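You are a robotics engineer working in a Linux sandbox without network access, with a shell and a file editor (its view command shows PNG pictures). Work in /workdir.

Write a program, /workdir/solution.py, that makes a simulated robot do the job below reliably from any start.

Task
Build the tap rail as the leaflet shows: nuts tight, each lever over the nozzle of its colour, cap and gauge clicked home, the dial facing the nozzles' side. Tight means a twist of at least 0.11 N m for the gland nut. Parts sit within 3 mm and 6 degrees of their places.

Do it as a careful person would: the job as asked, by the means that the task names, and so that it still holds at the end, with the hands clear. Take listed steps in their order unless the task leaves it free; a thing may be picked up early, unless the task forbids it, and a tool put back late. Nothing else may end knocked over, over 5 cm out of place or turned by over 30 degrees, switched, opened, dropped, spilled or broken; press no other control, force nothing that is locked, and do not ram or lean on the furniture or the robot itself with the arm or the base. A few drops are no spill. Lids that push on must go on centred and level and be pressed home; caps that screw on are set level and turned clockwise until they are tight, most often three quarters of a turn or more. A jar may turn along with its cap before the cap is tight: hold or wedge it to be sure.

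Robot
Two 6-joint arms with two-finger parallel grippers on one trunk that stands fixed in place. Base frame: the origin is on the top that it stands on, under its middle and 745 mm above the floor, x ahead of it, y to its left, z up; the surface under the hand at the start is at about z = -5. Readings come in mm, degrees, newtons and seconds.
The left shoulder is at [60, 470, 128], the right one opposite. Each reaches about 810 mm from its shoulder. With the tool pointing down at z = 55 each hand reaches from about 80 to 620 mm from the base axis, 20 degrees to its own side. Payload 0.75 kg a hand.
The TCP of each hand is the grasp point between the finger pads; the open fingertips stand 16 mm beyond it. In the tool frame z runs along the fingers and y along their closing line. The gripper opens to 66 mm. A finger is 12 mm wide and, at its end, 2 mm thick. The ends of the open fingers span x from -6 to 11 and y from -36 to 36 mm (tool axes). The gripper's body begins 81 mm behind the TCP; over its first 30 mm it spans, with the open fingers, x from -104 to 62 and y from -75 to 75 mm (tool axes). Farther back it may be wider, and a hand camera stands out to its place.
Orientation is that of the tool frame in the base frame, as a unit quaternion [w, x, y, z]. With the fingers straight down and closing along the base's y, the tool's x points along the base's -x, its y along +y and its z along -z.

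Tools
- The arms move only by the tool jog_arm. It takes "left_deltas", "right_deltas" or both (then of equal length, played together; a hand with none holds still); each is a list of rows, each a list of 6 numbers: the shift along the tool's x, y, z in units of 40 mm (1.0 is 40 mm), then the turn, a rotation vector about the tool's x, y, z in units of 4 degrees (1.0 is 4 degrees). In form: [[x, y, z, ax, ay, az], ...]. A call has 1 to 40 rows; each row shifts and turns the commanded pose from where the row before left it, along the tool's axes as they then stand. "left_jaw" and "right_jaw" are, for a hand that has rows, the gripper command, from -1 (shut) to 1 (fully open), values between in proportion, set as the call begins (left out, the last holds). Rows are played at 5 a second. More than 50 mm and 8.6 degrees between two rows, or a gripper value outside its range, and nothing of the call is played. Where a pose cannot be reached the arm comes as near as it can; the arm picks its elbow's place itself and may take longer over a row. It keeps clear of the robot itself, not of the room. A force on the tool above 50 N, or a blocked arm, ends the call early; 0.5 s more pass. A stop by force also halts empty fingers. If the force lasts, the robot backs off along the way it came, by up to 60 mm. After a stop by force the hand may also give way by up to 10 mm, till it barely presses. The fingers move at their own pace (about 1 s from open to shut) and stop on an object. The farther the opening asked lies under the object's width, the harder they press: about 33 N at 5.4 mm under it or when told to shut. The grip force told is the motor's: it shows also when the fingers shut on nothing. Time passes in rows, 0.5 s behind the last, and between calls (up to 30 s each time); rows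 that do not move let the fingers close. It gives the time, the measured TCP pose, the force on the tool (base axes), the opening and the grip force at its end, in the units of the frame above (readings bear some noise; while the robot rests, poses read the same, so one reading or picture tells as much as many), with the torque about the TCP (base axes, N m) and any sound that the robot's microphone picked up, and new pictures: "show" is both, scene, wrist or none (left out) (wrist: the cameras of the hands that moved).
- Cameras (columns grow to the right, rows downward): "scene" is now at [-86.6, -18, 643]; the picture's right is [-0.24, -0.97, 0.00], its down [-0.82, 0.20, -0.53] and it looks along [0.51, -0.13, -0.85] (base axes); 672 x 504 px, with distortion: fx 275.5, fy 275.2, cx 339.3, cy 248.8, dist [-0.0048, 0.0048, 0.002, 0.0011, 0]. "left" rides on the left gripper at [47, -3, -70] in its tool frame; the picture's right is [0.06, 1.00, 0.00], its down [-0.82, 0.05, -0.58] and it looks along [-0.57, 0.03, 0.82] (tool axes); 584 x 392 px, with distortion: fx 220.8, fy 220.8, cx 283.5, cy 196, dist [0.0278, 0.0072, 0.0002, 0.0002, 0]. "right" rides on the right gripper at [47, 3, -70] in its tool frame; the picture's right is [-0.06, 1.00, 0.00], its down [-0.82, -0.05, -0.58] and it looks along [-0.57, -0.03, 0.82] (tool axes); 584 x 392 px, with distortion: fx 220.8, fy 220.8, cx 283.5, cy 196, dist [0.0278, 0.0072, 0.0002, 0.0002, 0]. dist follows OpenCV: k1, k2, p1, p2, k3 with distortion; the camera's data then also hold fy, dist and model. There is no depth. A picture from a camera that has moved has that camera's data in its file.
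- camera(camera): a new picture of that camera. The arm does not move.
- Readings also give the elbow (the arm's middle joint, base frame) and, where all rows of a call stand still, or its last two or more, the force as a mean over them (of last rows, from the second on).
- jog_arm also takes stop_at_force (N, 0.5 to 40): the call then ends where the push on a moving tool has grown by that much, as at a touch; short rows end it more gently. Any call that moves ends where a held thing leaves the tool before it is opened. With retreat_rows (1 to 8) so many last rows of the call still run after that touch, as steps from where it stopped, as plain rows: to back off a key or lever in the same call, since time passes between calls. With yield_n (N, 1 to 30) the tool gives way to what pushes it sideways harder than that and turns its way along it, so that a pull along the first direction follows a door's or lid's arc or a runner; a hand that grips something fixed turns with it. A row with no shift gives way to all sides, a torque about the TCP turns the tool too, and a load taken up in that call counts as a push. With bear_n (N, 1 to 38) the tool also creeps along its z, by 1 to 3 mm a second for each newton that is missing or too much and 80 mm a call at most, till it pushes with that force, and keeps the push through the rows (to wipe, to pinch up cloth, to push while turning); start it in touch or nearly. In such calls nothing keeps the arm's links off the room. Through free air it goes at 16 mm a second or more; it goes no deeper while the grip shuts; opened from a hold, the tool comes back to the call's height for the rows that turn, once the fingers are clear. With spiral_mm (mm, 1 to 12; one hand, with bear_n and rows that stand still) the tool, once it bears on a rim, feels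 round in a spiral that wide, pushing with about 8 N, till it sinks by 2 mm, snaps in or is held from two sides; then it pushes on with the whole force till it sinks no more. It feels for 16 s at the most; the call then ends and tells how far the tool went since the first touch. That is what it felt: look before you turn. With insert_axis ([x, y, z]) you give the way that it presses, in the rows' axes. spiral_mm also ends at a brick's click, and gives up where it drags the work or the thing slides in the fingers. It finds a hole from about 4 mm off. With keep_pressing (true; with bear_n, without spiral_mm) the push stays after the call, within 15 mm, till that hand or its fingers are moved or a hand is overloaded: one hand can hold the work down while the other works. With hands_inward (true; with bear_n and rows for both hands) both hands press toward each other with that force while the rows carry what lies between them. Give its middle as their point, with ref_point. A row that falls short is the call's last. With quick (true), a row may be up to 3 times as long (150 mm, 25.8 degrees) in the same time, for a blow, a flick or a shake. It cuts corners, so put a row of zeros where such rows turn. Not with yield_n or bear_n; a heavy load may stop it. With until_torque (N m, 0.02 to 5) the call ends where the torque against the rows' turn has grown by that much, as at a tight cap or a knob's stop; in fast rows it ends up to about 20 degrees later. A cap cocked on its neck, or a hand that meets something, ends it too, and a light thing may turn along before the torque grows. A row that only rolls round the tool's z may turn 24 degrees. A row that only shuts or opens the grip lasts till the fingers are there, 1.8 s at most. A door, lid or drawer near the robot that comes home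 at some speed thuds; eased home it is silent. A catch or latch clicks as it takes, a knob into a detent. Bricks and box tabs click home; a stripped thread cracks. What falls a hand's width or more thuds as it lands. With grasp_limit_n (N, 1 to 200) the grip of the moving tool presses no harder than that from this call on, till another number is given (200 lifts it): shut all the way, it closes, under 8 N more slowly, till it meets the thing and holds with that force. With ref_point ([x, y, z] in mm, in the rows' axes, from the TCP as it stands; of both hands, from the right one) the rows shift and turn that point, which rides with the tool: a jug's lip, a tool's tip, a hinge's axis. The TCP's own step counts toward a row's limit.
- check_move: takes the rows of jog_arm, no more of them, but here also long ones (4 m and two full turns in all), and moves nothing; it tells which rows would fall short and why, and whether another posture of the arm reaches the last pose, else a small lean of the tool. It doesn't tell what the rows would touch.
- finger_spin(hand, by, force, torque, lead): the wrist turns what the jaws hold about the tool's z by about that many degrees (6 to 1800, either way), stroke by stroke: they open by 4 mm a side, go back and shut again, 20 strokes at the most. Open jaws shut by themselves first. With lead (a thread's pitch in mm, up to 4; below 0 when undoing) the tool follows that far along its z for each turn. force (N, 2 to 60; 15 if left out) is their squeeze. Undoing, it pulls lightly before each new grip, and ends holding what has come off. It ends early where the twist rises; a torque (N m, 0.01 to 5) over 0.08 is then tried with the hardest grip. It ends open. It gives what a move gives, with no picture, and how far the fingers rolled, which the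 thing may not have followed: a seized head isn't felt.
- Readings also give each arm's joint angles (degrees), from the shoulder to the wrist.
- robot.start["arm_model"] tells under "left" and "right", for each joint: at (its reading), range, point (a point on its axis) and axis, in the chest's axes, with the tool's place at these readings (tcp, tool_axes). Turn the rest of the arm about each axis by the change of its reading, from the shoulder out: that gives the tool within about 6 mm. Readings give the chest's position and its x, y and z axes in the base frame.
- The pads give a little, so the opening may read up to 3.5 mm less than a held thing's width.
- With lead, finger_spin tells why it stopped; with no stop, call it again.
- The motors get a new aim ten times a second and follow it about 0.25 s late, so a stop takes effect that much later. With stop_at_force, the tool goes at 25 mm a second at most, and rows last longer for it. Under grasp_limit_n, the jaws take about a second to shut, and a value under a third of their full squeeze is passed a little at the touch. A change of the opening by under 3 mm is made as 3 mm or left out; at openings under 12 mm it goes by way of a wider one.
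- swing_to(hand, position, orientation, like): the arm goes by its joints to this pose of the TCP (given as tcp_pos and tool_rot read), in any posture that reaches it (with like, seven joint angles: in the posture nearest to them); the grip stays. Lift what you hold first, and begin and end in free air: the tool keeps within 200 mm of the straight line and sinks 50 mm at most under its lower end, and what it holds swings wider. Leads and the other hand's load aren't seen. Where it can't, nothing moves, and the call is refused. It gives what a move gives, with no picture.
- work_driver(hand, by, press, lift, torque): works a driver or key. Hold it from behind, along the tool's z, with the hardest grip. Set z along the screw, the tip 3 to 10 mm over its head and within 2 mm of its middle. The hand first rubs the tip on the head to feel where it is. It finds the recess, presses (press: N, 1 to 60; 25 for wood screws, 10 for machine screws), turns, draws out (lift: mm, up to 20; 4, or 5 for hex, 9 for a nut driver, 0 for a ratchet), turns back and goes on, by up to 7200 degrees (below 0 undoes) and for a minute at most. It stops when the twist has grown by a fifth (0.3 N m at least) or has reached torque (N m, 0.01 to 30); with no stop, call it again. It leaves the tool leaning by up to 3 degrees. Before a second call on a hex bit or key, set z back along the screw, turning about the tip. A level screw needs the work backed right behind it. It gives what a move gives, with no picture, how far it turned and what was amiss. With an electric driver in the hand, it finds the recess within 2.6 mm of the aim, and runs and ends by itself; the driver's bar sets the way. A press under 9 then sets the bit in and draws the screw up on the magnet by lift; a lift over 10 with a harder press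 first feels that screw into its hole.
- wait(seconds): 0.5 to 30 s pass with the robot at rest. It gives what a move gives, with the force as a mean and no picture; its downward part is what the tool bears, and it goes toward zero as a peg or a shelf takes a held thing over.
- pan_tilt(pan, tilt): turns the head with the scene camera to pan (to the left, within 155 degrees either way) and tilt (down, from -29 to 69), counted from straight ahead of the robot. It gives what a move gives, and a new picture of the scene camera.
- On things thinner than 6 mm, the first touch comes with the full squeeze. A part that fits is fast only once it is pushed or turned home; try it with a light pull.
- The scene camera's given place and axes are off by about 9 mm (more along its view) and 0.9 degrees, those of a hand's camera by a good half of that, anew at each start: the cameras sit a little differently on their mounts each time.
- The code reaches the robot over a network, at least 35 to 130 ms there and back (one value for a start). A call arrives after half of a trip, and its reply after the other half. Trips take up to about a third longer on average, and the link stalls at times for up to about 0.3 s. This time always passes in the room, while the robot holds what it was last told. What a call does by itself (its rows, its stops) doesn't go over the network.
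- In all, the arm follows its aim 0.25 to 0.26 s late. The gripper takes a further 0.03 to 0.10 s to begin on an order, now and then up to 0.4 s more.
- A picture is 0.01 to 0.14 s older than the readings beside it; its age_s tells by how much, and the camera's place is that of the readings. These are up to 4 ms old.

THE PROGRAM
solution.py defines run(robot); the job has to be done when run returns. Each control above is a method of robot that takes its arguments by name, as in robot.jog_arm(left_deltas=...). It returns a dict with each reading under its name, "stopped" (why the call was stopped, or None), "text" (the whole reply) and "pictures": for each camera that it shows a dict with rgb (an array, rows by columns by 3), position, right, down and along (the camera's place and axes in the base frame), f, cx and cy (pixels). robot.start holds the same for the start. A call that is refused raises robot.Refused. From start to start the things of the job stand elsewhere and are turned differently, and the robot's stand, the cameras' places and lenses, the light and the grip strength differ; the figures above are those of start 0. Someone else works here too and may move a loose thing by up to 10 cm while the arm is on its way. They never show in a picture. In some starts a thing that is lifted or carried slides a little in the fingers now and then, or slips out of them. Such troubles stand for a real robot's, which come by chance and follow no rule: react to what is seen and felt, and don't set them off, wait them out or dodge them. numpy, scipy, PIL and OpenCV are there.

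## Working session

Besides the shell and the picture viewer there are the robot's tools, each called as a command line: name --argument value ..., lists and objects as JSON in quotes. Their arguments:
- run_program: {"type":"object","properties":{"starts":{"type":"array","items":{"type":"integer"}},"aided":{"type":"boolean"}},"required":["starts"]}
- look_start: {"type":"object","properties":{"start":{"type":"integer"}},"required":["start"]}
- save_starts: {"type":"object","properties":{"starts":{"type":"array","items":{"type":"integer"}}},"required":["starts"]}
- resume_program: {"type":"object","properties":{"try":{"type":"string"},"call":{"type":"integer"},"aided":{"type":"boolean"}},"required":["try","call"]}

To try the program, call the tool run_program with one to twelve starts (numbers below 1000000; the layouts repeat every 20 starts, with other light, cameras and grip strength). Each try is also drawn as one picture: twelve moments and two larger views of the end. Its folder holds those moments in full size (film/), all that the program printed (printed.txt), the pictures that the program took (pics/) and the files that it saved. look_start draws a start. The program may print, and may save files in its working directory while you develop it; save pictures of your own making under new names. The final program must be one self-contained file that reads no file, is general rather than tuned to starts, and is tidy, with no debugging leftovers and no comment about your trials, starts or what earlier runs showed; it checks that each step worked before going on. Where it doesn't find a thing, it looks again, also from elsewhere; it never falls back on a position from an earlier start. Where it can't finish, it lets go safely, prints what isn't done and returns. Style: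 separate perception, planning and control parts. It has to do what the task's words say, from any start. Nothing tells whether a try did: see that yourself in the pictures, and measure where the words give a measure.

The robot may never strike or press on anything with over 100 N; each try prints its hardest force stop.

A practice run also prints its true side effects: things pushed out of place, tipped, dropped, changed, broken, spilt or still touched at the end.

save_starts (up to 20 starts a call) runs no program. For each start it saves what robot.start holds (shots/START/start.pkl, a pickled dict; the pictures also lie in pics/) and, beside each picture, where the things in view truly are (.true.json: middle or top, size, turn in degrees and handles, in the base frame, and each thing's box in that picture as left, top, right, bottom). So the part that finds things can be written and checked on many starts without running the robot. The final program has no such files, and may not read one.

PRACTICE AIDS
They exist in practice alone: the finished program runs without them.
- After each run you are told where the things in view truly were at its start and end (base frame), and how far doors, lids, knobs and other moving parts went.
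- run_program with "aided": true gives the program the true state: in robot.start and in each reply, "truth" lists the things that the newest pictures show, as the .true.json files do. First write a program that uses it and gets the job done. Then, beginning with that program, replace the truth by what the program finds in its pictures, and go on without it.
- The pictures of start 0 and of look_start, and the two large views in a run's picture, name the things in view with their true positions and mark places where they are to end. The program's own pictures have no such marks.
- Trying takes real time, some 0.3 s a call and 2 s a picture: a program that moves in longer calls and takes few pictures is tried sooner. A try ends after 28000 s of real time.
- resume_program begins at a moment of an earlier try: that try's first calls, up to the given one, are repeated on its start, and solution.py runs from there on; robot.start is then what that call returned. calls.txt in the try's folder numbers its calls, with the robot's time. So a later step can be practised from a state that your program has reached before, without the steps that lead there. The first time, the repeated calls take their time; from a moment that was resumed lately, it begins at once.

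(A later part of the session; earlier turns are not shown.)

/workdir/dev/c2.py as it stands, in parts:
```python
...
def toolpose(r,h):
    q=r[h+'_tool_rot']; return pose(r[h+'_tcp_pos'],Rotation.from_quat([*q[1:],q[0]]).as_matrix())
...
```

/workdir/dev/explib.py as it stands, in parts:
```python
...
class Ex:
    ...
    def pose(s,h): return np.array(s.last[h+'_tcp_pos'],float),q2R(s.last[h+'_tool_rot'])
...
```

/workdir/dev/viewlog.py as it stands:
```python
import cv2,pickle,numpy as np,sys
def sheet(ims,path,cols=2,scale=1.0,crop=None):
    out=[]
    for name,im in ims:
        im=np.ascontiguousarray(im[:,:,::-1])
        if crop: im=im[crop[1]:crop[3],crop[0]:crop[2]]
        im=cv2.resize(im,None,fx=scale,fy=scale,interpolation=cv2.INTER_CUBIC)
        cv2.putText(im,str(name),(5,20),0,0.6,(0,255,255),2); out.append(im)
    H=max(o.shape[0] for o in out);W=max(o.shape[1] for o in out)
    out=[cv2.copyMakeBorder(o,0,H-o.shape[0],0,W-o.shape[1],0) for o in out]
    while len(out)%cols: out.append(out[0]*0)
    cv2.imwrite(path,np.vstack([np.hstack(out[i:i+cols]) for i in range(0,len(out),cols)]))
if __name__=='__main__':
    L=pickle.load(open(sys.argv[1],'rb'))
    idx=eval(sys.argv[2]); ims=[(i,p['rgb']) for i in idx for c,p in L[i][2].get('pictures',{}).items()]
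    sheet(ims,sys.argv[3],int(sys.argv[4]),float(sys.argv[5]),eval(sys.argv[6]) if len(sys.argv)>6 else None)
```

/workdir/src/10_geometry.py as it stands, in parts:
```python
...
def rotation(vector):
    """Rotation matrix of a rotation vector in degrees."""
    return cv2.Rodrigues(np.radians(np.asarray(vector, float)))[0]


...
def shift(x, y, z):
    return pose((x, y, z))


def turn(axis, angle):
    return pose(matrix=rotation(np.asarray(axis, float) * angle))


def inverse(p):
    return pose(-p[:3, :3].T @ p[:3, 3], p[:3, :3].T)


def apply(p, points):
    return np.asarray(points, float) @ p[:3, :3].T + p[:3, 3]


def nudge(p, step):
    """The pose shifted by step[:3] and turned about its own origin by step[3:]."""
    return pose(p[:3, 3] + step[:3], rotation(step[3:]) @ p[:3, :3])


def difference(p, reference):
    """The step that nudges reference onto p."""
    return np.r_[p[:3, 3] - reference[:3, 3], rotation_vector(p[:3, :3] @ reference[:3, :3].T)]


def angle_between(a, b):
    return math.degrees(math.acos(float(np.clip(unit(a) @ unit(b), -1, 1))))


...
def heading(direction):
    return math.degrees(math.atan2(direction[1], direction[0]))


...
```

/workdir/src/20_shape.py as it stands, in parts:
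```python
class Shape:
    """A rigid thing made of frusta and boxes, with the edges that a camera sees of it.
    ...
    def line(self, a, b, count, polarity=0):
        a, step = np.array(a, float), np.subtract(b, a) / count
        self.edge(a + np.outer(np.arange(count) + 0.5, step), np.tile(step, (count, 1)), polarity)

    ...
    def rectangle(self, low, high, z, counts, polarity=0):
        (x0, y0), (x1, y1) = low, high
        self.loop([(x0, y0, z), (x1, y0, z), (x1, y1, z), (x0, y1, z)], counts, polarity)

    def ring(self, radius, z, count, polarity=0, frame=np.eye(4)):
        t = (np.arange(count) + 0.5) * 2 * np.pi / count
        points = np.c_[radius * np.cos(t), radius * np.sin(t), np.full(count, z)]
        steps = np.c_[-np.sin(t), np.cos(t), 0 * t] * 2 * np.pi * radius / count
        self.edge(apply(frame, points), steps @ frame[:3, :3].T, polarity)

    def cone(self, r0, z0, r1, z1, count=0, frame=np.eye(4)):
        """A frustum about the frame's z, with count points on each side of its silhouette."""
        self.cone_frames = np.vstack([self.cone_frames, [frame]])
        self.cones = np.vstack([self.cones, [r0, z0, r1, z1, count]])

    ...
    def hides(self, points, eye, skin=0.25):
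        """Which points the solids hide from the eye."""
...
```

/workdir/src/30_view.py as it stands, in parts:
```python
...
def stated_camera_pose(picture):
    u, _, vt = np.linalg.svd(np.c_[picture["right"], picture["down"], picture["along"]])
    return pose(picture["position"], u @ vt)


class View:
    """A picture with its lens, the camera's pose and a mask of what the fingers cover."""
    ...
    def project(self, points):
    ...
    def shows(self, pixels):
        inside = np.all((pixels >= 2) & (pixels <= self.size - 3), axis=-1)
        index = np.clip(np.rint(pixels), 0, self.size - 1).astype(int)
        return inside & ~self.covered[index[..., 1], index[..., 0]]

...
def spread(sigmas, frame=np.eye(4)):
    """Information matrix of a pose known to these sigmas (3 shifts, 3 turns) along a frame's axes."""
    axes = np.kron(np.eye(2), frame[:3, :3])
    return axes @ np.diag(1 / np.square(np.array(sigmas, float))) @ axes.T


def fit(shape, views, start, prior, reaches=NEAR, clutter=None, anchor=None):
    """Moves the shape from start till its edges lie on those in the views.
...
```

View /workdir/v/a.png

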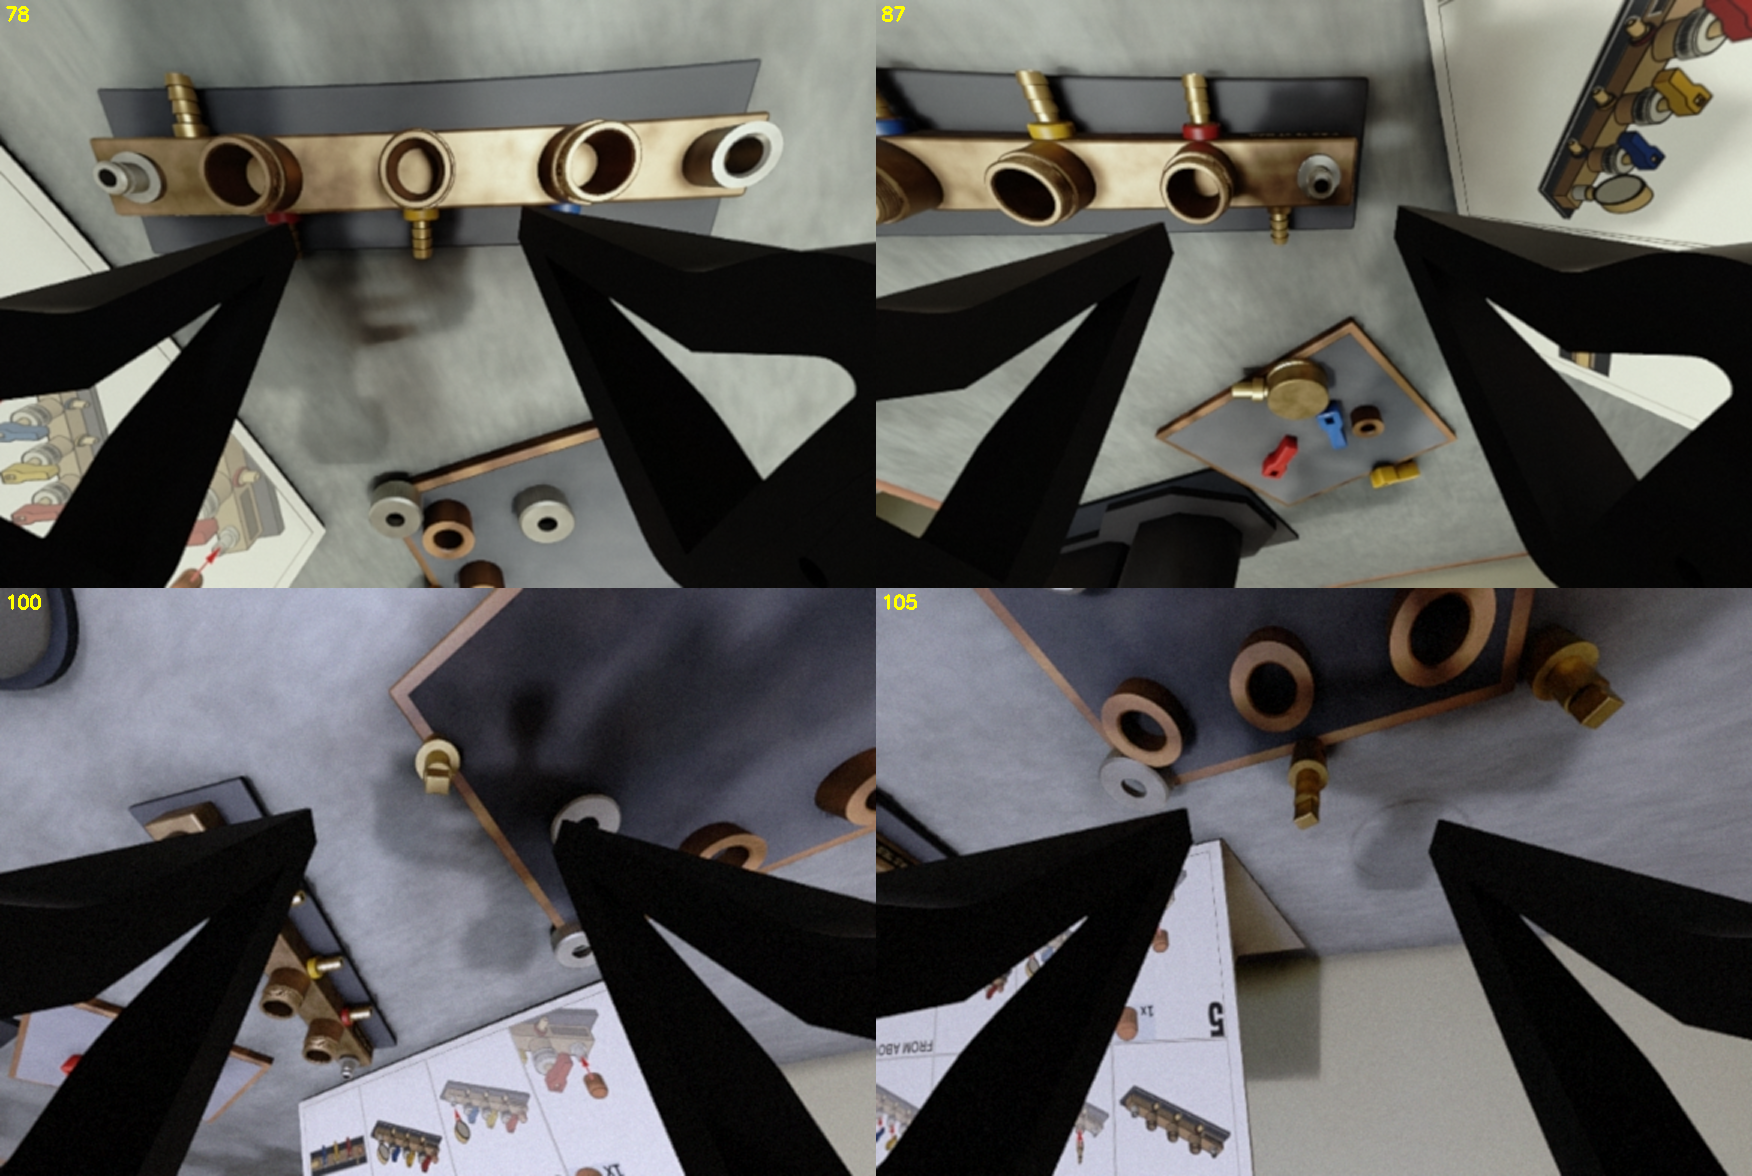

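View /workdir/v/b.png

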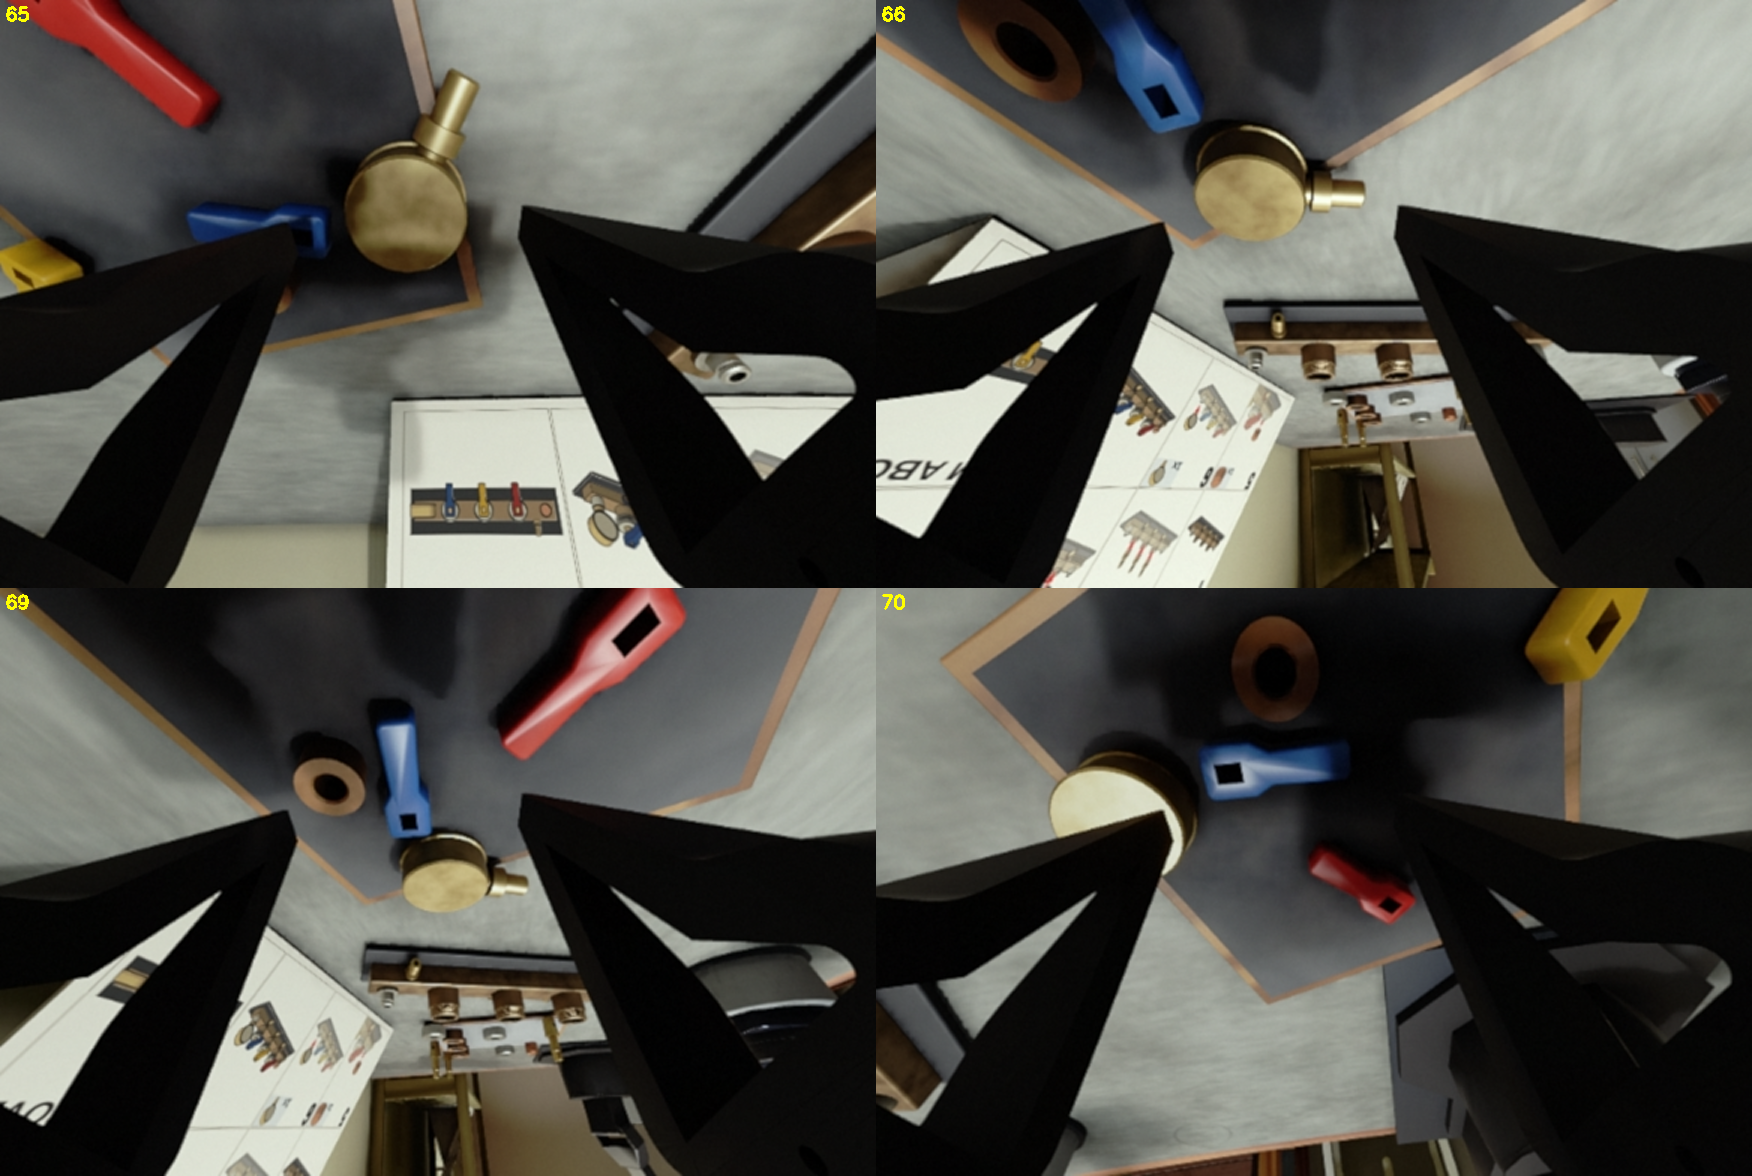

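```bash
cd /workdir && python dev/viewlog.py runs/004_start0/log.pkl "[91,92,93,94,95,96]" v/a.png 2 1.6
```

```text
(no output)
```

View /workdir/v/a.png

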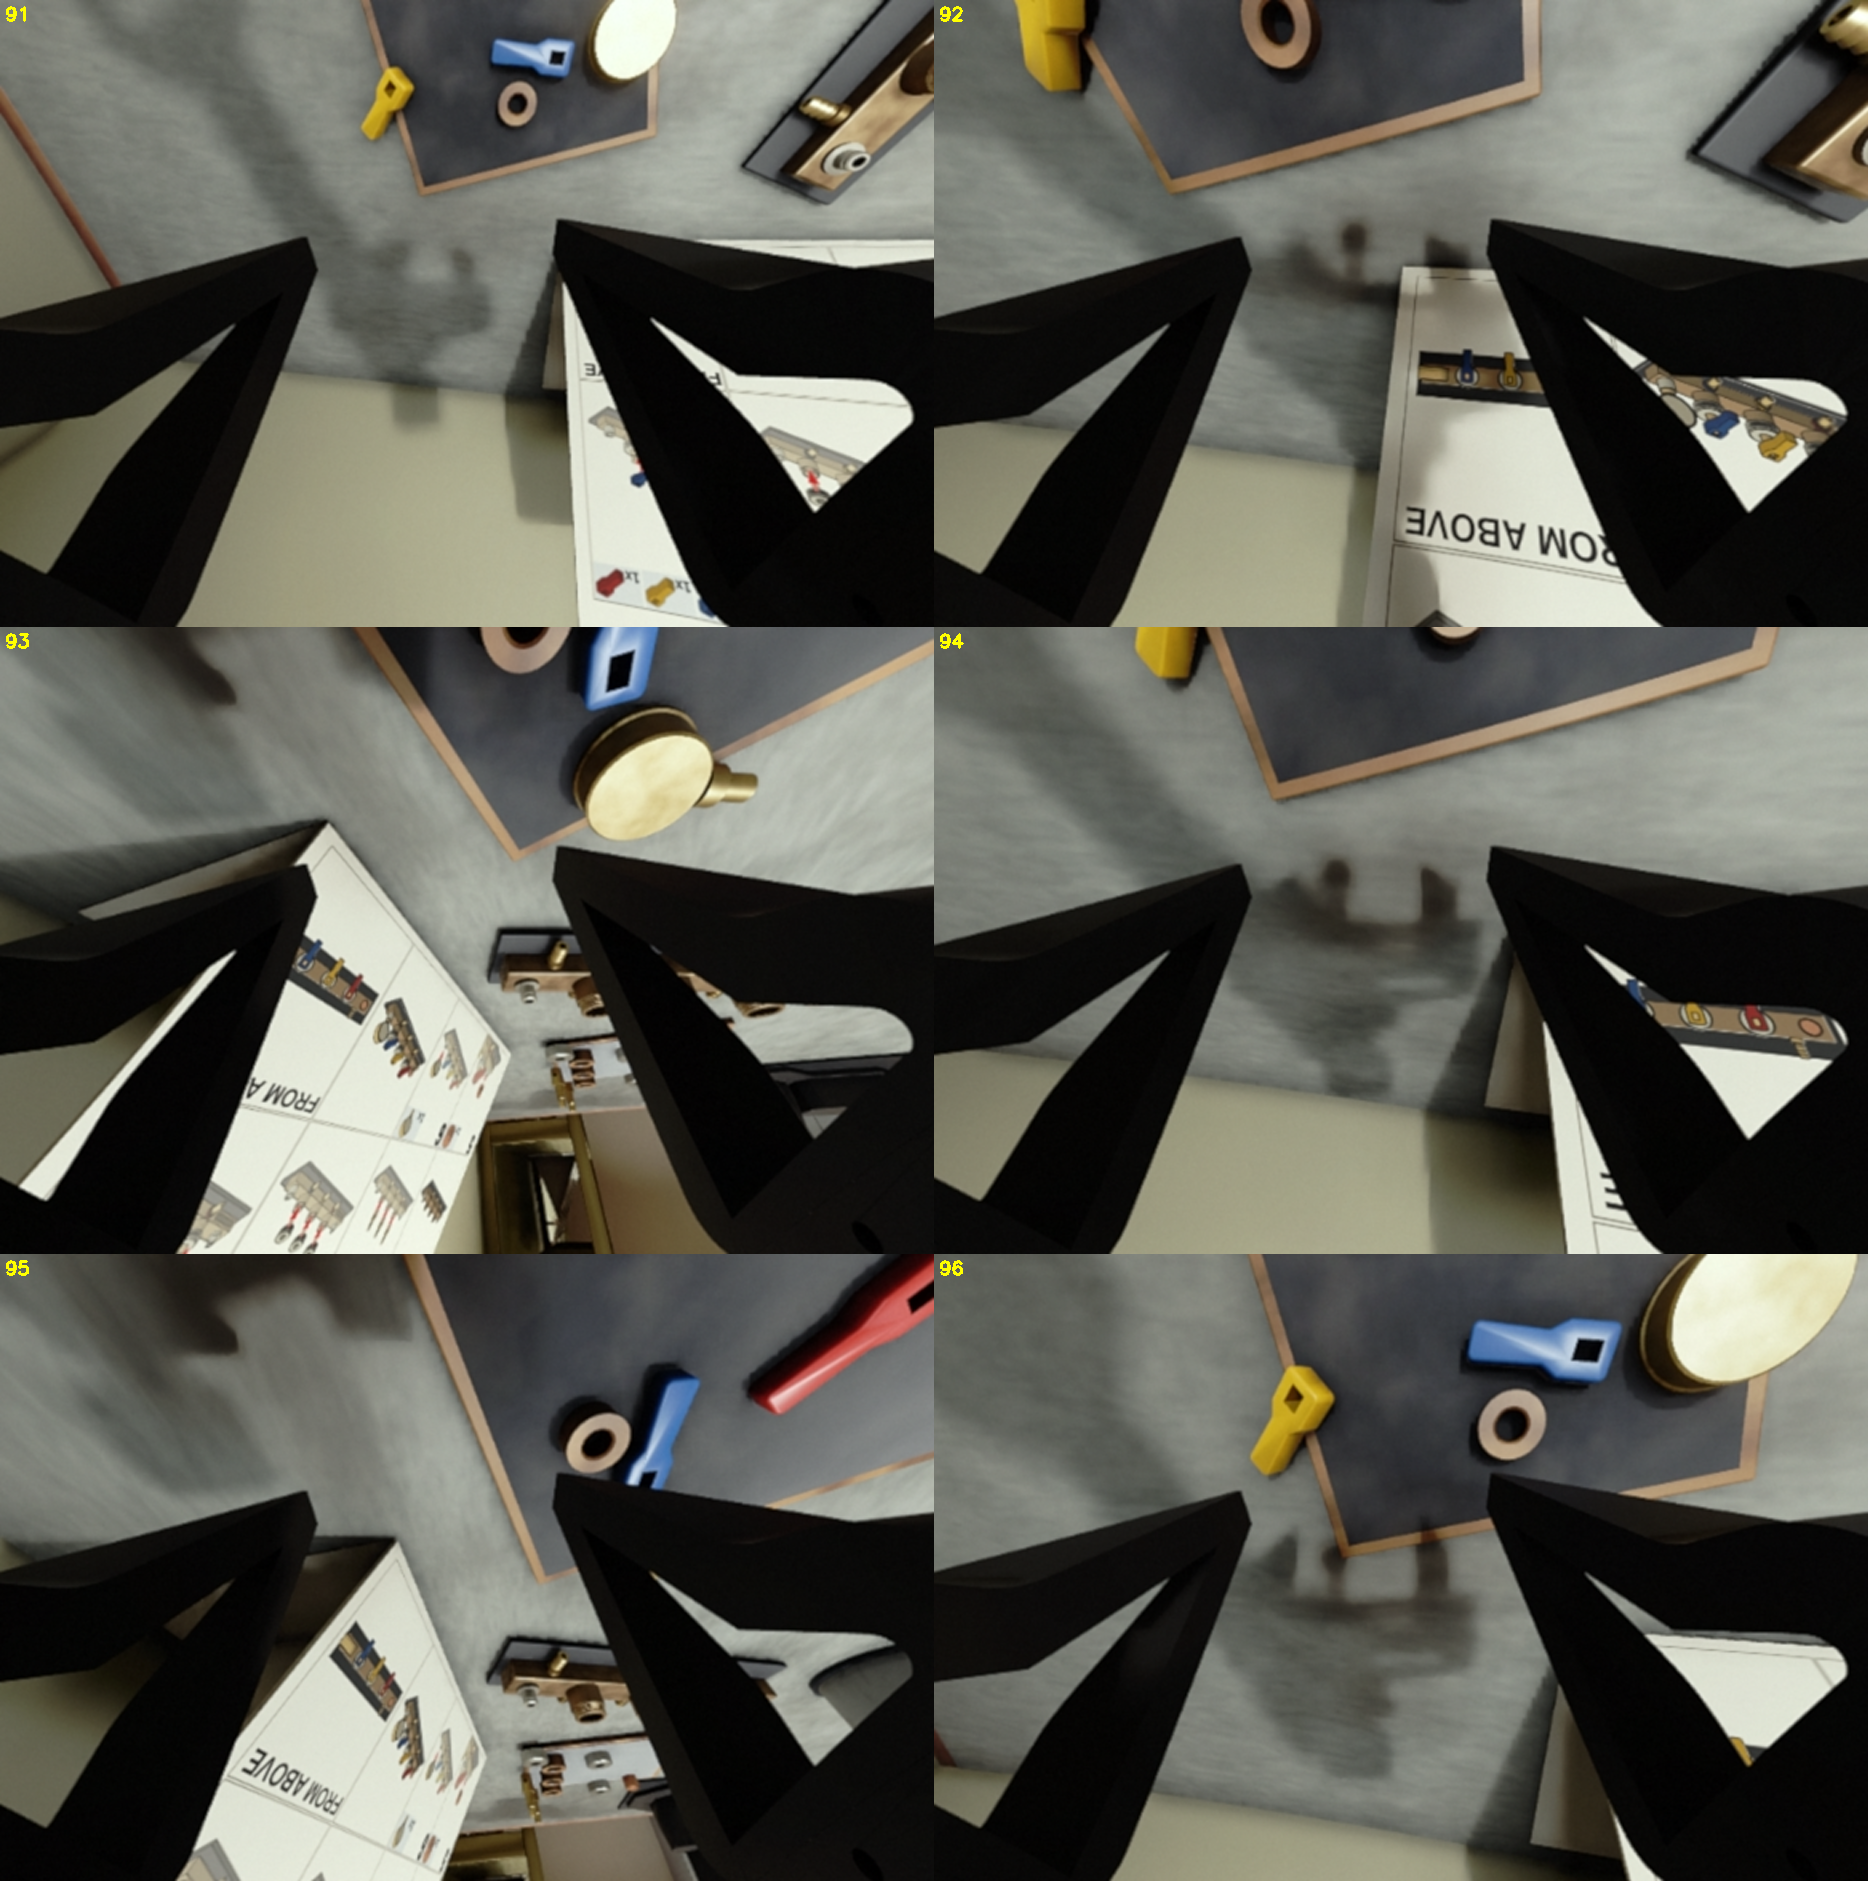

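```bash
cd /workdir/dev && python -c "
from c2 import *
L=pickle.load(open('../runs/005_start6/log.pkl','rb'))
r=L[12][2]
for k,v in r.items():
    if k=='pictures':
        for c,p in v.items(): print(c,{a:(b if a!='rgb' else b.shape) for a,b in p.items()})
    elif k!='truth': print(k,repr(v))
print(L[0][2]['arm_model']['right'])
print(L[1][2]['text'])
print(list(L[0][2]))
print(L[3][2]['pictures']['scene'].keys())
"; cat ../runs/005_start6/calls.txt | head -20 | cut -c1-200
```

```text
stopped None
text "t: 26.6\nleft_tcp_pos: [252.2, 399.3, 277.7]\nleft_tool_rot: [-0.004, -0.001, 1.0, 0.002]\nleft_ft_force: [4.0, -1.9, 3.2]\nleft_mean force: [3.25, -1.52, 1.97]\nleft_wrist_torque: [0.0, -0.15, 0.02]\nleft_gripper_width: 66.1\nleft_grasp_force: 0.1\nleft_joint angles: [20.2, -27.9, 0.0, 107.1, 0.0, 101.5, 20.3]\nleft_elbow: [-23.0, 500.1, 420.9]\nright_tcp_pos: [253.3, -23.9, 115.9]\nright_tool_rot: [0.046, -0.411, 0.908, -0.063]\nright_ft_force: [-3.1, -6.1, -2.1]\nright_mean force: [-2.23, -6.63, -1.56]\nright_wrist_torque: [0.15, 0.02, -0.01]\nright_gripper_width: 66.1\nright_grasp_force: 0.2\nright_joint angles: [70.2, 28.4, 0.0, 71.3, -8.8, 82.0, 22.9]\nright_elbow: [126.1, -287.2, 364.0]\nright joints allow a turn about the tool's z of: [150.0, -190.0]\nchest position: [0.1, 0.0, 127.9]\nchest axes: [[1.0, 0.0, 0.0], [0.0, 1.0, 0.0], [0.0, 0.0, 1.0]]\nhead pan, tilt: [0.1, 58.0]"
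t 26.6
left_tcp_pos [252.2, 399.3, 277.7]
left_tool_rot [-0.004, -0.001, 1.0, 0.002]
left_ft_force [4.0, -1.9, 3.2]
left_mean force [3.25, -1.52, 1.97]
left_wrist_torque [0.0, -0.15, 0.02]
left_gripper_width 66.1
left_grasp_force 0.1
left_joint angles [20.2, -27.9, 0.0, 107.1, 0.0, 101.5, 20.3]
left_elbow [-23.0, 500.1, 420.9]
right_tcp_pos [253.3, -23.9, 115.9]
right_tool_rot [0.046, -0.411, 0.908, -0.063]
right_ft_force [-3.1, -6.1, -2.1]
right_mean force [-2.23, -6.63, -1.56]
right_wrist_torque [0.15, 0.02, -0.01]
right_gripper_width 66.1
right_grasp_force 0.2
right_joint angles [70.2, 28.4, 0.0, 71.3, -8.8, 82.0, 22.9]
right_elbow [126.1, -287.2, 364.0]
right joints allow a turn about the tool's z of [150.0, -190.0]
chest position [0.1, 0.0, 127.9]
chest axes [[1.0, 0.0, 0.0], [0.0, 1.0, 0.0], [0.0, 0.0, 1.0]]
head pan, tilt [0.1, 58.0]
right {'position': array([210. , -52.6, 182.5]), 'right': array([-0.7 ,  0.7 , -0.15]), 'down': array([0.5 , 0.62, 0.6 ]), 'along': array([ 0.51,  0.35, -0.78]), 'f': 220.8, 'cx': 283.5, 'cy': 196.0, 'fy': 220.8, 'dist': array([0.03, 0.01, 0.  , 0.  , 0.  ]), 'model': 'radial', 'age_s': 0.05, 'rgb': (392, 584, 3)}
{'at': [52.03, 16.52, 0.0, 71.41, 0.07, 93.13, 51.74], 'range': [[-175.0, 175.0], [-104.0, 70.0], [0.0, 0.0], [2.0, 178.0], [-175.0, 175.0], [-105.0, 126.0], [-175.0, 175.0]], 'point': [[60.0, -470.0, -48.0], [60.0, -470.0, 0.0], [60.0, -470.0, 0.0], [147.6, -357.7, 270.7], [270.6, -200.2, 278.0], [332.0, -121.4, 281.6], [330.8, -122.8, 176.9]], 'axis': [[0.0, 0.0, 1.0], [-0.7884, 0.6152, 0.0], [0.0, 0.0, 0.0], [-0.7884, 0.6152, 0.0], [0.6148, 0.7879, 0.0362], [-0.7884, 0.6152, 0.0012], [-0.0123, -0.0137, -0.9998]], 'slides': [False, False, False, False, False, False, False], 'tcp': [329.7, -124.1, 81.9], 'tool_axes': [[-0.9999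, -0.0042, 0.0115], [-0.0044, 0.9999, -0.0137], [-0.0115, -0.0137, -0.9998]]}
t: 1.6
left_tcp_pos: [252.6, 398.8, 278.2]
left_tool_rot: [-0.004, -0.001, 1.0, 0.002]
left_ft_force: [3.2, -1.4, 1.9]
left_wrist_torque: [0.02, -0.09, 0.03]
left_gripper_width: 66.1
left_grasp_force: 0.0
left_joint angles: [20.3, -27.8, 0.0, 106.9, -0.1, 101.4, 20.4]
left_elbow: [-22.1, 500.0, 421.0]
right_tcp_pos: [329.7, -124.0, 210.0]
right_tool_rot: [-0.006, -0.002, 1.0, -0.007]
right_ft_force: [1.0, -0.1, 0.8]
right_wrist_torque: [-0.05, -0.07, -0.01]
right_gripper_width: 66.1
right_grasp_force: 0.1
right_joint angles: [52.0, 16.5, 0.0, 71.4, 0.1, 93.1, 51.7]
right_elbow: [147.9, -357.8, 399.0]
chest position: [0.1, 0.0, 127.9]
chest axes: [[1.0, 0.0001, 0.0], [-0.0001, 1.0, 0.0], [0.0, 0.0, 1.0]]
head pan, tilt: [-5.5, 59.9]
['stopped', 'text', 't', 'left_tcp_pos', 'left_tool_rot', 'left_ft_force', 'left_wrist_torque', 'left_gripper_width', 'left_grasp_force', 'left_joint angles', 'left_elbow', 'right_tcp_pos', 'right_tool_rot', 'right_ft_force', 'right_wrist_torque', 'right_gripper_width', 'right_grasp_force', 'right_joint angles', 'right_elbow', 'chest position', 'chest axes', 'head pan, tilt', 'truth', 'pictures', 'arm_model']
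dict_keys(['position', 'right', 'down', 'along', 'f', 'cx', 'cy', 'fy', 'dist', 'model', 'age_s', 'rgb'])
1 1.6 s swing_to
2 3.3 s swing_to
3 4.4 s pan_tilt
4 6.4 s jog_arm
5 8.8 s jog_arm
6 11.1 s jog_arm
7 13.5 s jog_arm
8 16.3 s jog_arm
9 18.7 s jog_arm
10 20.5 s jog_arm
11 22.6 s jog_arm
12 26.6 s jog_arm
13 28.0 s jog_arm
14 30.0 s jog_arm
15 33.0 s jog_arm
16 34.9 s jog_arm
17 36.9 s jog_arm
18 39.4 s jog_arm
19 42.8 s jog_arm
20 46.8 s jog_arm
```

```bash
cd /workdir/dev && cat > /tmp/t.py <<'E'
from c2 import *
ims=[]
for st in (6,9):
    L=pickle.load(open(f'../runs/005_start{st}/log.pkl','rb'))
    for i in (0,5,6,7):
        r=L[i][2]; ims.append((f"{st} w={r['right_gripper_width']}",(255*(r['pictures']['right']['rgb']/255.)**.55).astype(np.uint8)))
np.set_printoptions(precision=6);print(r['pictures']['right']['right'],r['pictures']['right']['position'])
sheet(ims,'../v/a.png',4,.85)
E
python /tmp/t.py 2>&1 | tail -3 || true; cp /tmp/t.py t.py; python t.py
```

```text
  File "/tmp/t.py", line 1, in <module>
    from c2 import *
ModuleNotFoundError: No module named 'c2'
[ 0.0581  0.9983 -0.0045] [ 204.3 -396.7  347.3]
```

View /workdir/v/a.png

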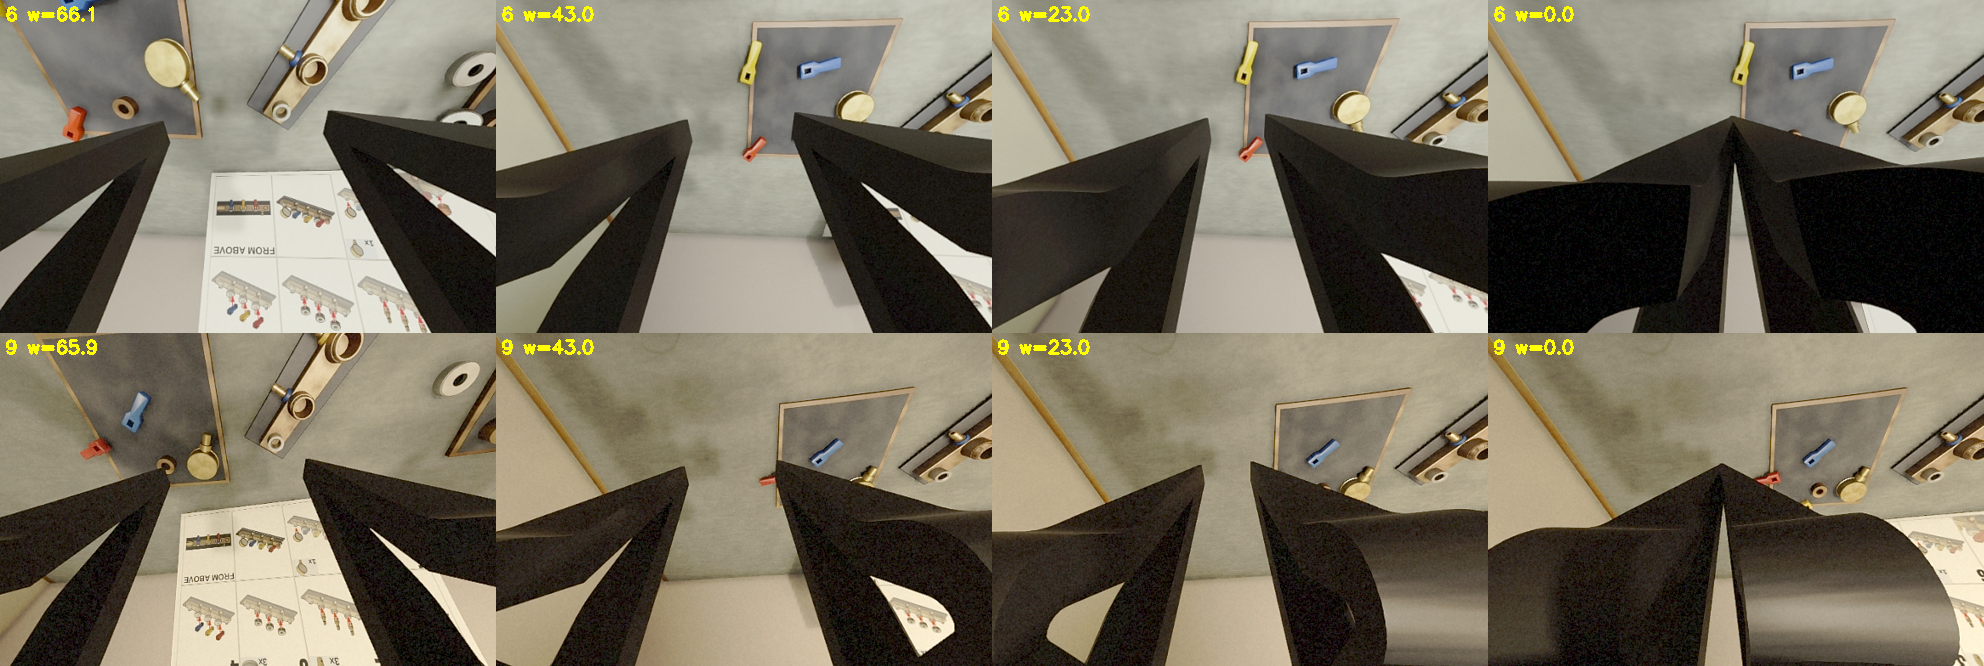

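```bash
cd /workdir && mv src/30_view.py src/40_view.py && cat > src/30_linkage.py <<'E'


# ----------------------------------------------------------------------------
# The robot: its joints, and the outline and bulk of its hands.
# ----------------------------------------------------------------------------

DOWN = np.diag([-1.0, 1.0, -1.0])
FULL_OPENING = 66.0
FINGERTIP = 17.5
PAD_X = 3.0


class Linkage:
    """One arm's waist, shoulder, elbow, forearm roll, wrist pitch and wrist roll."""

    LINKS = [(0, 0, 0), (0, 0, 0), (60, 0, 300), (0, 0, 0), (0, 0, 300), (0, 0, 0)]
    AXES = [Z, Y, Y, Z, Y, Z]
    HAND = 199.7
    LOW = np.array([-150, -70, 32, -120, 14, -168])
    HIGH = np.array([150, 64, 168, 120, 120, 168])

    def __init__(self, side):
        self.sign = 1 if side == "right" else -1
        self.shoulder = np.array([60.0, -470.0 * self.sign, 128.0])

    def frames(self, joints):
        frame, result = pose(self.shoulder), []
        for link, axis, angle in zip(self.LINKS, self.AXES, joints):
            frame = frame @ pose(link, rotation(axis * angle))
            result.append(frame)
        return result

    def tool(self, joints):
        return self.frames(joints)[-1] @ shift(0, 0, self.HAND)

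    def joints(self, tool):
        """The joint angles, elbow up, that bring the tool to this pose or as near as can be."""
        wrist = apply(tool, (0, 0, -self.HAND)) - self.shoulder
        upper, lower = math.hypot(60, 300), 300.0
        span = min(np.linalg.norm(wrist), upper + lower - 1e-6)
        crank = math.degrees(math.atan2(60, 300))
        inner = math.acos(np.clip((upper ** 2 + span ** 2 - lower ** 2) / (2 * upper * span), -1, 1))
        outer = math.acos(np.clip((span ** 2 - upper ** 2 - lower ** 2) / (2 * upper * lower), -1, 1))
        waist = heading(wrist)
        shoulder = math.degrees(math.atan2(math.hypot(*wrist[:2]), wrist[2]) - inner) - crank
        elbow = math.degrees(outer) + crank
        m = (rotation(Z * waist) @ rotation(Y * (shoulder + elbow))).T @ tool[:3, :3]
        return np.array([waist, shoulder, elbow, heading(m[:2, 2]), angle_between(m[:, 2], Z),
                         heading((-m[2, 0], m[2, 1]))])

    def margin(self, joints):
        """How many degrees the joints are inside the range that is used."""
        return float(np.minimum(joints - self.LOW, self.HIGH - joints).min())

    def jacobian(self, joints):
        """The tool's shift (mm) and turn (degrees) for each degree of each joint."""
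        frames = self.frames(joints)
        axes = np.array([frame[:3, :3] @ axis for frame, axis in zip(frames, self.AXES)])
        levers = apply(frames[-1], (0, 0, self.HAND)) - np.array(frames)[:, :3, 3]
        return np.c_[np.radians(np.cross(axes, levers)), axes].T

    def sag(self, joints):
        """The moment of the arm's weight on each joint, as a share of that at full stretch."""
        pitch = np.radians([joints[1], joints[1] + joints[2]])
        frames = self.frames(joints)
        hand = frames[-1][:3, 2]
        forward = hand @ rotation(Z * joints[0])[:, 0]
        elbow = 0.85 * np.sin(pitch[1]) + 0.15 * forward
        return np.array([0, 0.6 * np.sin(pitch[0] + 0.18) + 0.4 * elbow, elbow, 0,
                         np.cross(hand, -Z) @ frames[4][:3, 1], 0])


def finger_corners(opening, side):
    """Corners of a finger as its camera sees them: outer edge, the tip's two ends, inner edge."""
    corners = np.array([(14.5, 12.6, -12), (8.4, -0.1, 17.5), (-1.9, -0.1, 17.6), (-19.5, 4.2, -38)])
    return (corners + Y * 0.51 * opening) * [1, side, 1]


def finger_outline(opening):
    shape = Shape()
    for side in (1, -1):
        outer, front, back, inner = finger_corners(opening, side)
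        shape.line(outer, front, 16, side)
        shape.line(front, back, 5, side)
        shape.line(back, inner, 26, side)
    return shape
E
cat > src/25_models.py <<'E'


# ----------------------------------------------------------------------------
# The things of the job. The rail's frame has x from the spigot to the socket,
# the nozzles toward -y, and its origin under the middle of the plate.
# ----------------------------------------------------------------------------

BOSSES = (-66.0, 0.0, 66.0)
SPIGOT, SOCKET = -120.0, 120.0
BOSS_TOP, SPIGOT_TOP, SOCKET_TOP = 54.0, 45.3, 44.7
BOARD_TOP = 10.0


def rail_shape():
    s = Shape()
    s.box((-145, -38.2, 0), (145, 38.2, 7.7))
    s.rectangle((-145, -38.2), (145, 38.2), 7.7, [24, 8])
    s.box((-137.2, -15.3, 7.7), (137.2, 15.3, 28.8))
    s.rectangle((-137.2, -15.3), (137.2, 15.3), 28.8, [48, 8])
    for x in BOSSES:
        boss, nozzle = shift(x, 0, 0), shift(x, 0, 19.2) @ turn(X, 90)
        s.cone(15, 28.8, 15, 44.9, 3, boss)
        s.cone(12.8, 44.9, 12.8, BOSS_TOP, 2, boss)
        for radius, z in (15, 28.8), (15, 44.9), (12.8, BOSS_TOP), (10.5, BOSS_TOP):
            s.ring(radius, z, 24, 0, boss)
        s.cone(8.4, 15.3, 8.4, 20.8, 2, nozzle)
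        s.ring(8.4, 20.8, 14, 0, nozzle)
        s.cone(4.6, 20.8, 4.6, 39.2, 5, nozzle)
    s.cone(4.6, 15.3, 4.6, 39.2, 6, shift(-104, 0, 19.2) @ turn(X, -90))
    spigot, socket = shift(SPIGOT, 0, 0), shift(SOCKET, 0, 0)
    s.cone(10, 28.8, 10, 33.2, 1, spigot)
    s.cone(5.9, 33.2, 5.9, SPIGOT_TOP, 3, spigot)
    s.ring(10, 33.2, 20, 0, spigot)
    s.ring(2.8, SPIGOT_TOP, 10, 1, spigot)
    s.cone(11, 28.8, 11, SOCKET_TOP, 4, socket)
    s.ring(11, 28.8, 20, 0, socket)
    s.ring(11, SOCKET_TOP, 20, 0, socket)
    s.ring(6.7, SOCKET_TOP, 16, 1, socket)
    return s
E
cat >> src/40_view.py <<'E'


def mask_fingers(view, tool, opening):
    """Marks what the fingers may cover in a hand's view."""
    mask = np.zeros(view.covered.shape, np.uint8)
    for side in (1, -1):
        outer, front, back, inner = view.project(apply(tool, finger_corners(opening, side)))
        below = back + (inner - back) * 4
        beside = outer + (side * 2000, -60)
        polygon = [outer, front, back, below, (beside[0], below[1]), beside]
        cv2.fillPoly(mask, [np.rint(polygon).astype(np.int32)], 1)
    view.covered = cv2.dilate(mask, np.ones((7, 7), np.uint8)) > 0


class EdgeMap:
    """For each of eight directions, how surely an edge runs that way near each pixel."""

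    def __init__(self, view, tolerance):
        dx, dy = (cv2.Sobel(view.image, cv2.CV_32F, *d) / 8 for d in ((1, 0), (0, 1)))
        doubled = (dx * dx - dy * dy).sum(2) + 2j * (dx * dy).sum(2)
        size = np.sqrt(np.abs(doubled)).astype(np.float32)
        crest = size > 0.6 * cv2.dilate(size, np.ones((3, 3), np.uint8))
        strength = np.clip((size / view.noise - 1.2) / 3, 0, 1) * crest * ~view.covered
        disc = cv2.getStructuringElement(cv2.MORPH_ELLIPSE, (2 * tolerance + 1,) * 2)
        layers = []
        for k in range(8):
            agree = np.cos(np.angle(doubled) - k * np.pi / 4).clip(0) ** 3
            layer = cv2.dilate((strength * agree).astype(np.float32), disc)
            layers.append(cv2.GaussianBlur(layer, (0, 0), 0.4 + 0.5 * tolerance))
        layers = np.array(layers)
        self.view, self.layers = view, layers - 0.5 * layers.mean(0)

    def sweep(self, shape, place, shifts, most=150):
        """For the shape at each of these shifts from place: edge found, and outline in view (px)."""
        view = self.view
        eye = apply(inverse(place), view.eye)
        points, steps, _ = shape.outline(eye)
        keep = np.flatnonzero(~shape.hides(points, eye))
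        stride = math.ceil(len(keep) / most)
        points, steps = apply(place, points[keep[::stride]]), steps[keep[::stride]] @ place[:3, :3].T
        step = view.project(points + steps / 2) - view.project(points - steps / 2)
        layer = np.rint(np.arctan2(step[:, 0], -step[:, 1]) * 8 / np.pi).astype(int) % 8
        pixels = view.project(points + shifts[:, None])
        weight = view.shows(pixels) * np.minimum(np.linalg.norm(step, axis=1), 6.0) * stride
        index = np.clip(np.rint(pixels), 0, view.size - 1).astype(int)
        return (self.layers[layer, index[..., 1], index[..., 0]] * weight).sum(1), weight.sum(1)


def grid(half_x, half_y, step):
    """Level shifts that cover a rectangle."""
    xs, ys = (np.arange(-(half // step), half // step + 1) * step for half in (half_x, half_y))
    return np.array([(x, y, 0.0) for x in xs for y in ys])


def likely_places(shape, maps, places, shifts, count, apart=8.0):
    """The best poses among all the places under all the shifts, by the edges that they explain."""
    found = []
    for place in places:
        edge, outline = np.sum([m.sweep(shape, place, shifts) for m in maps], axis=0)
        score = edge / (outline + 0.25 * outline.max() + 1)
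        for _ in range(min(count, 3)):
            best = score.argmax()
            found.append((score[best], pose(shifts[best]) @ place))
            score[np.linalg.norm(shifts - shifts[best], axis=1) < apart] = -1
    chosen = []
    for _, place in sorted(found, key=lambda item: -item[0]):
        if all(np.abs(difference(place, other)).max() > apart for other in chosen):
            chosen.append(place)
            if len(chosen) == count:
                break
    return chosen
E
cat > dev/m10.py <<'E'
from c2 import *
mount={(0,'left'):[-3.8,-2.7,3.9,0,.3,.1],(0,'right'):[-4.6,3.5,-3.8,-1.1,-.1,-.1],(6,'left'):[3.5,-1.6,.5,.1,0,0],(6,'right'):[-12.4,-2.8,11.1,-.4,-.2,0],(9,'left'):[-3.1,-.8,-3.6,-.1,0,0],(9,'right'):[-3.1,2.9,4.7,.1,-.1,-.1]}
ims=[]
for (st,h),m in mount.items():
    L=pickle.load(open(f'../runs/005_start{st}/log.pkl','rb'))
    for i,(nm,k,r) in enumerate(L):
        if h in r.get('pictures',{}) and (i==0 or (nm=='jog_arm' and 10<r[h+'_gripper_width']<60)):
            p=r['pictures'][h]; M=nudge(inverse(toolpose(r,h))@stated_camera_pose(p),np.array(m)); v=View(p,M); w=r[h+'_gripper_width']
            f=fit(finger_outline(w),[v],np.eye(4),spread([1,1,1,.3,.3,.3]))
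            print(st,h,w,f.support,difference(f.pose,np.eye(4)))
            mask_fingers(v,np.eye(4),w); im=v.rgb.copy(); im[v.covered]+=np.uint8([0,0,0]); im[v.covered,1]=np.minimum(im[v.covered,1].astype(int)+70,255); ims.append((w,im))
sheet(ims[6:15],'../v/a.png',3,.7)
E
cd dev; python m10.py
```

```text
0 left 66.0 0.9985753714446385 [ 0.11  0.02  0.05  0.07  0.09 -0.75]
0 left 42.9 0.9489450871307759 [ 0.21 -0.12 -0.63  0.18 -0.36 -0.42]
0 left 23.1 0.8263774279978615 [ 0.67 -0.14 -1.46  0.14 -0.31 -0.3 ]
0 right 66.0 0.9988134603512181 [-0.25  0.33  0.18  0.14  0.17 -0.49]
0 right 42.9 0.9447044666872128 [ 0.28 -0.15 -0.49  0.08 -0.3  -0.47]
0 right 23.1 0.854482573369204 [ 0.66 -0.13 -1.35  0.27 -0.24 -0.35]
6 left 66.1 0.9337798742328318 [-0.26  0.2   0.98 -0.23  0.    0.61]
6 left 43.0 0.9606703199315446 [ 0.23  0.14 -0.11 -0.21 -0.34  0.59]
6 left 23.0 0.8490416411886759 [ 0.89 -0.4  -0.94 -0.38 -0.31  0.33]
6 right 66.1 0.9975343672843577 [-0.12  0.4  -0.45 -0.13  0.38 -0.04]
6 right 43.0 0.9640579986608104 [-0.11  0.23 -0.81 -0.13 -0.13 -0.03]
6 right 23.0 0.8497702205662503 [ 0.26  0.35 -1.45  0.3  -0.09  0.07]
9 left 65.9 0.9999999999999999 [-0.44  0.49  0.9   0.    0.28  0.21]
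9 left 43.0 0.9800186265078218 [-0.36  0.48  0.84  0.04 -0.22  0.24]
9 left 23.0 0.826594594573322 [ 0.36  0.35 -1.27  0.09 -0.14  0.09]
9 right 65.9 0.9699465703539434 [-0.16 -0.03  1.22  0.03  0.05 -0.38]
9 right 43.0 0.9736312342293603 [ 0.12  0.    0.99  0.05 -0.29 -0.45]
9 right 23.0 0.8567915251143113 [ 0.81  0.41  0.01  0.38 -0.27 -0.28]
```

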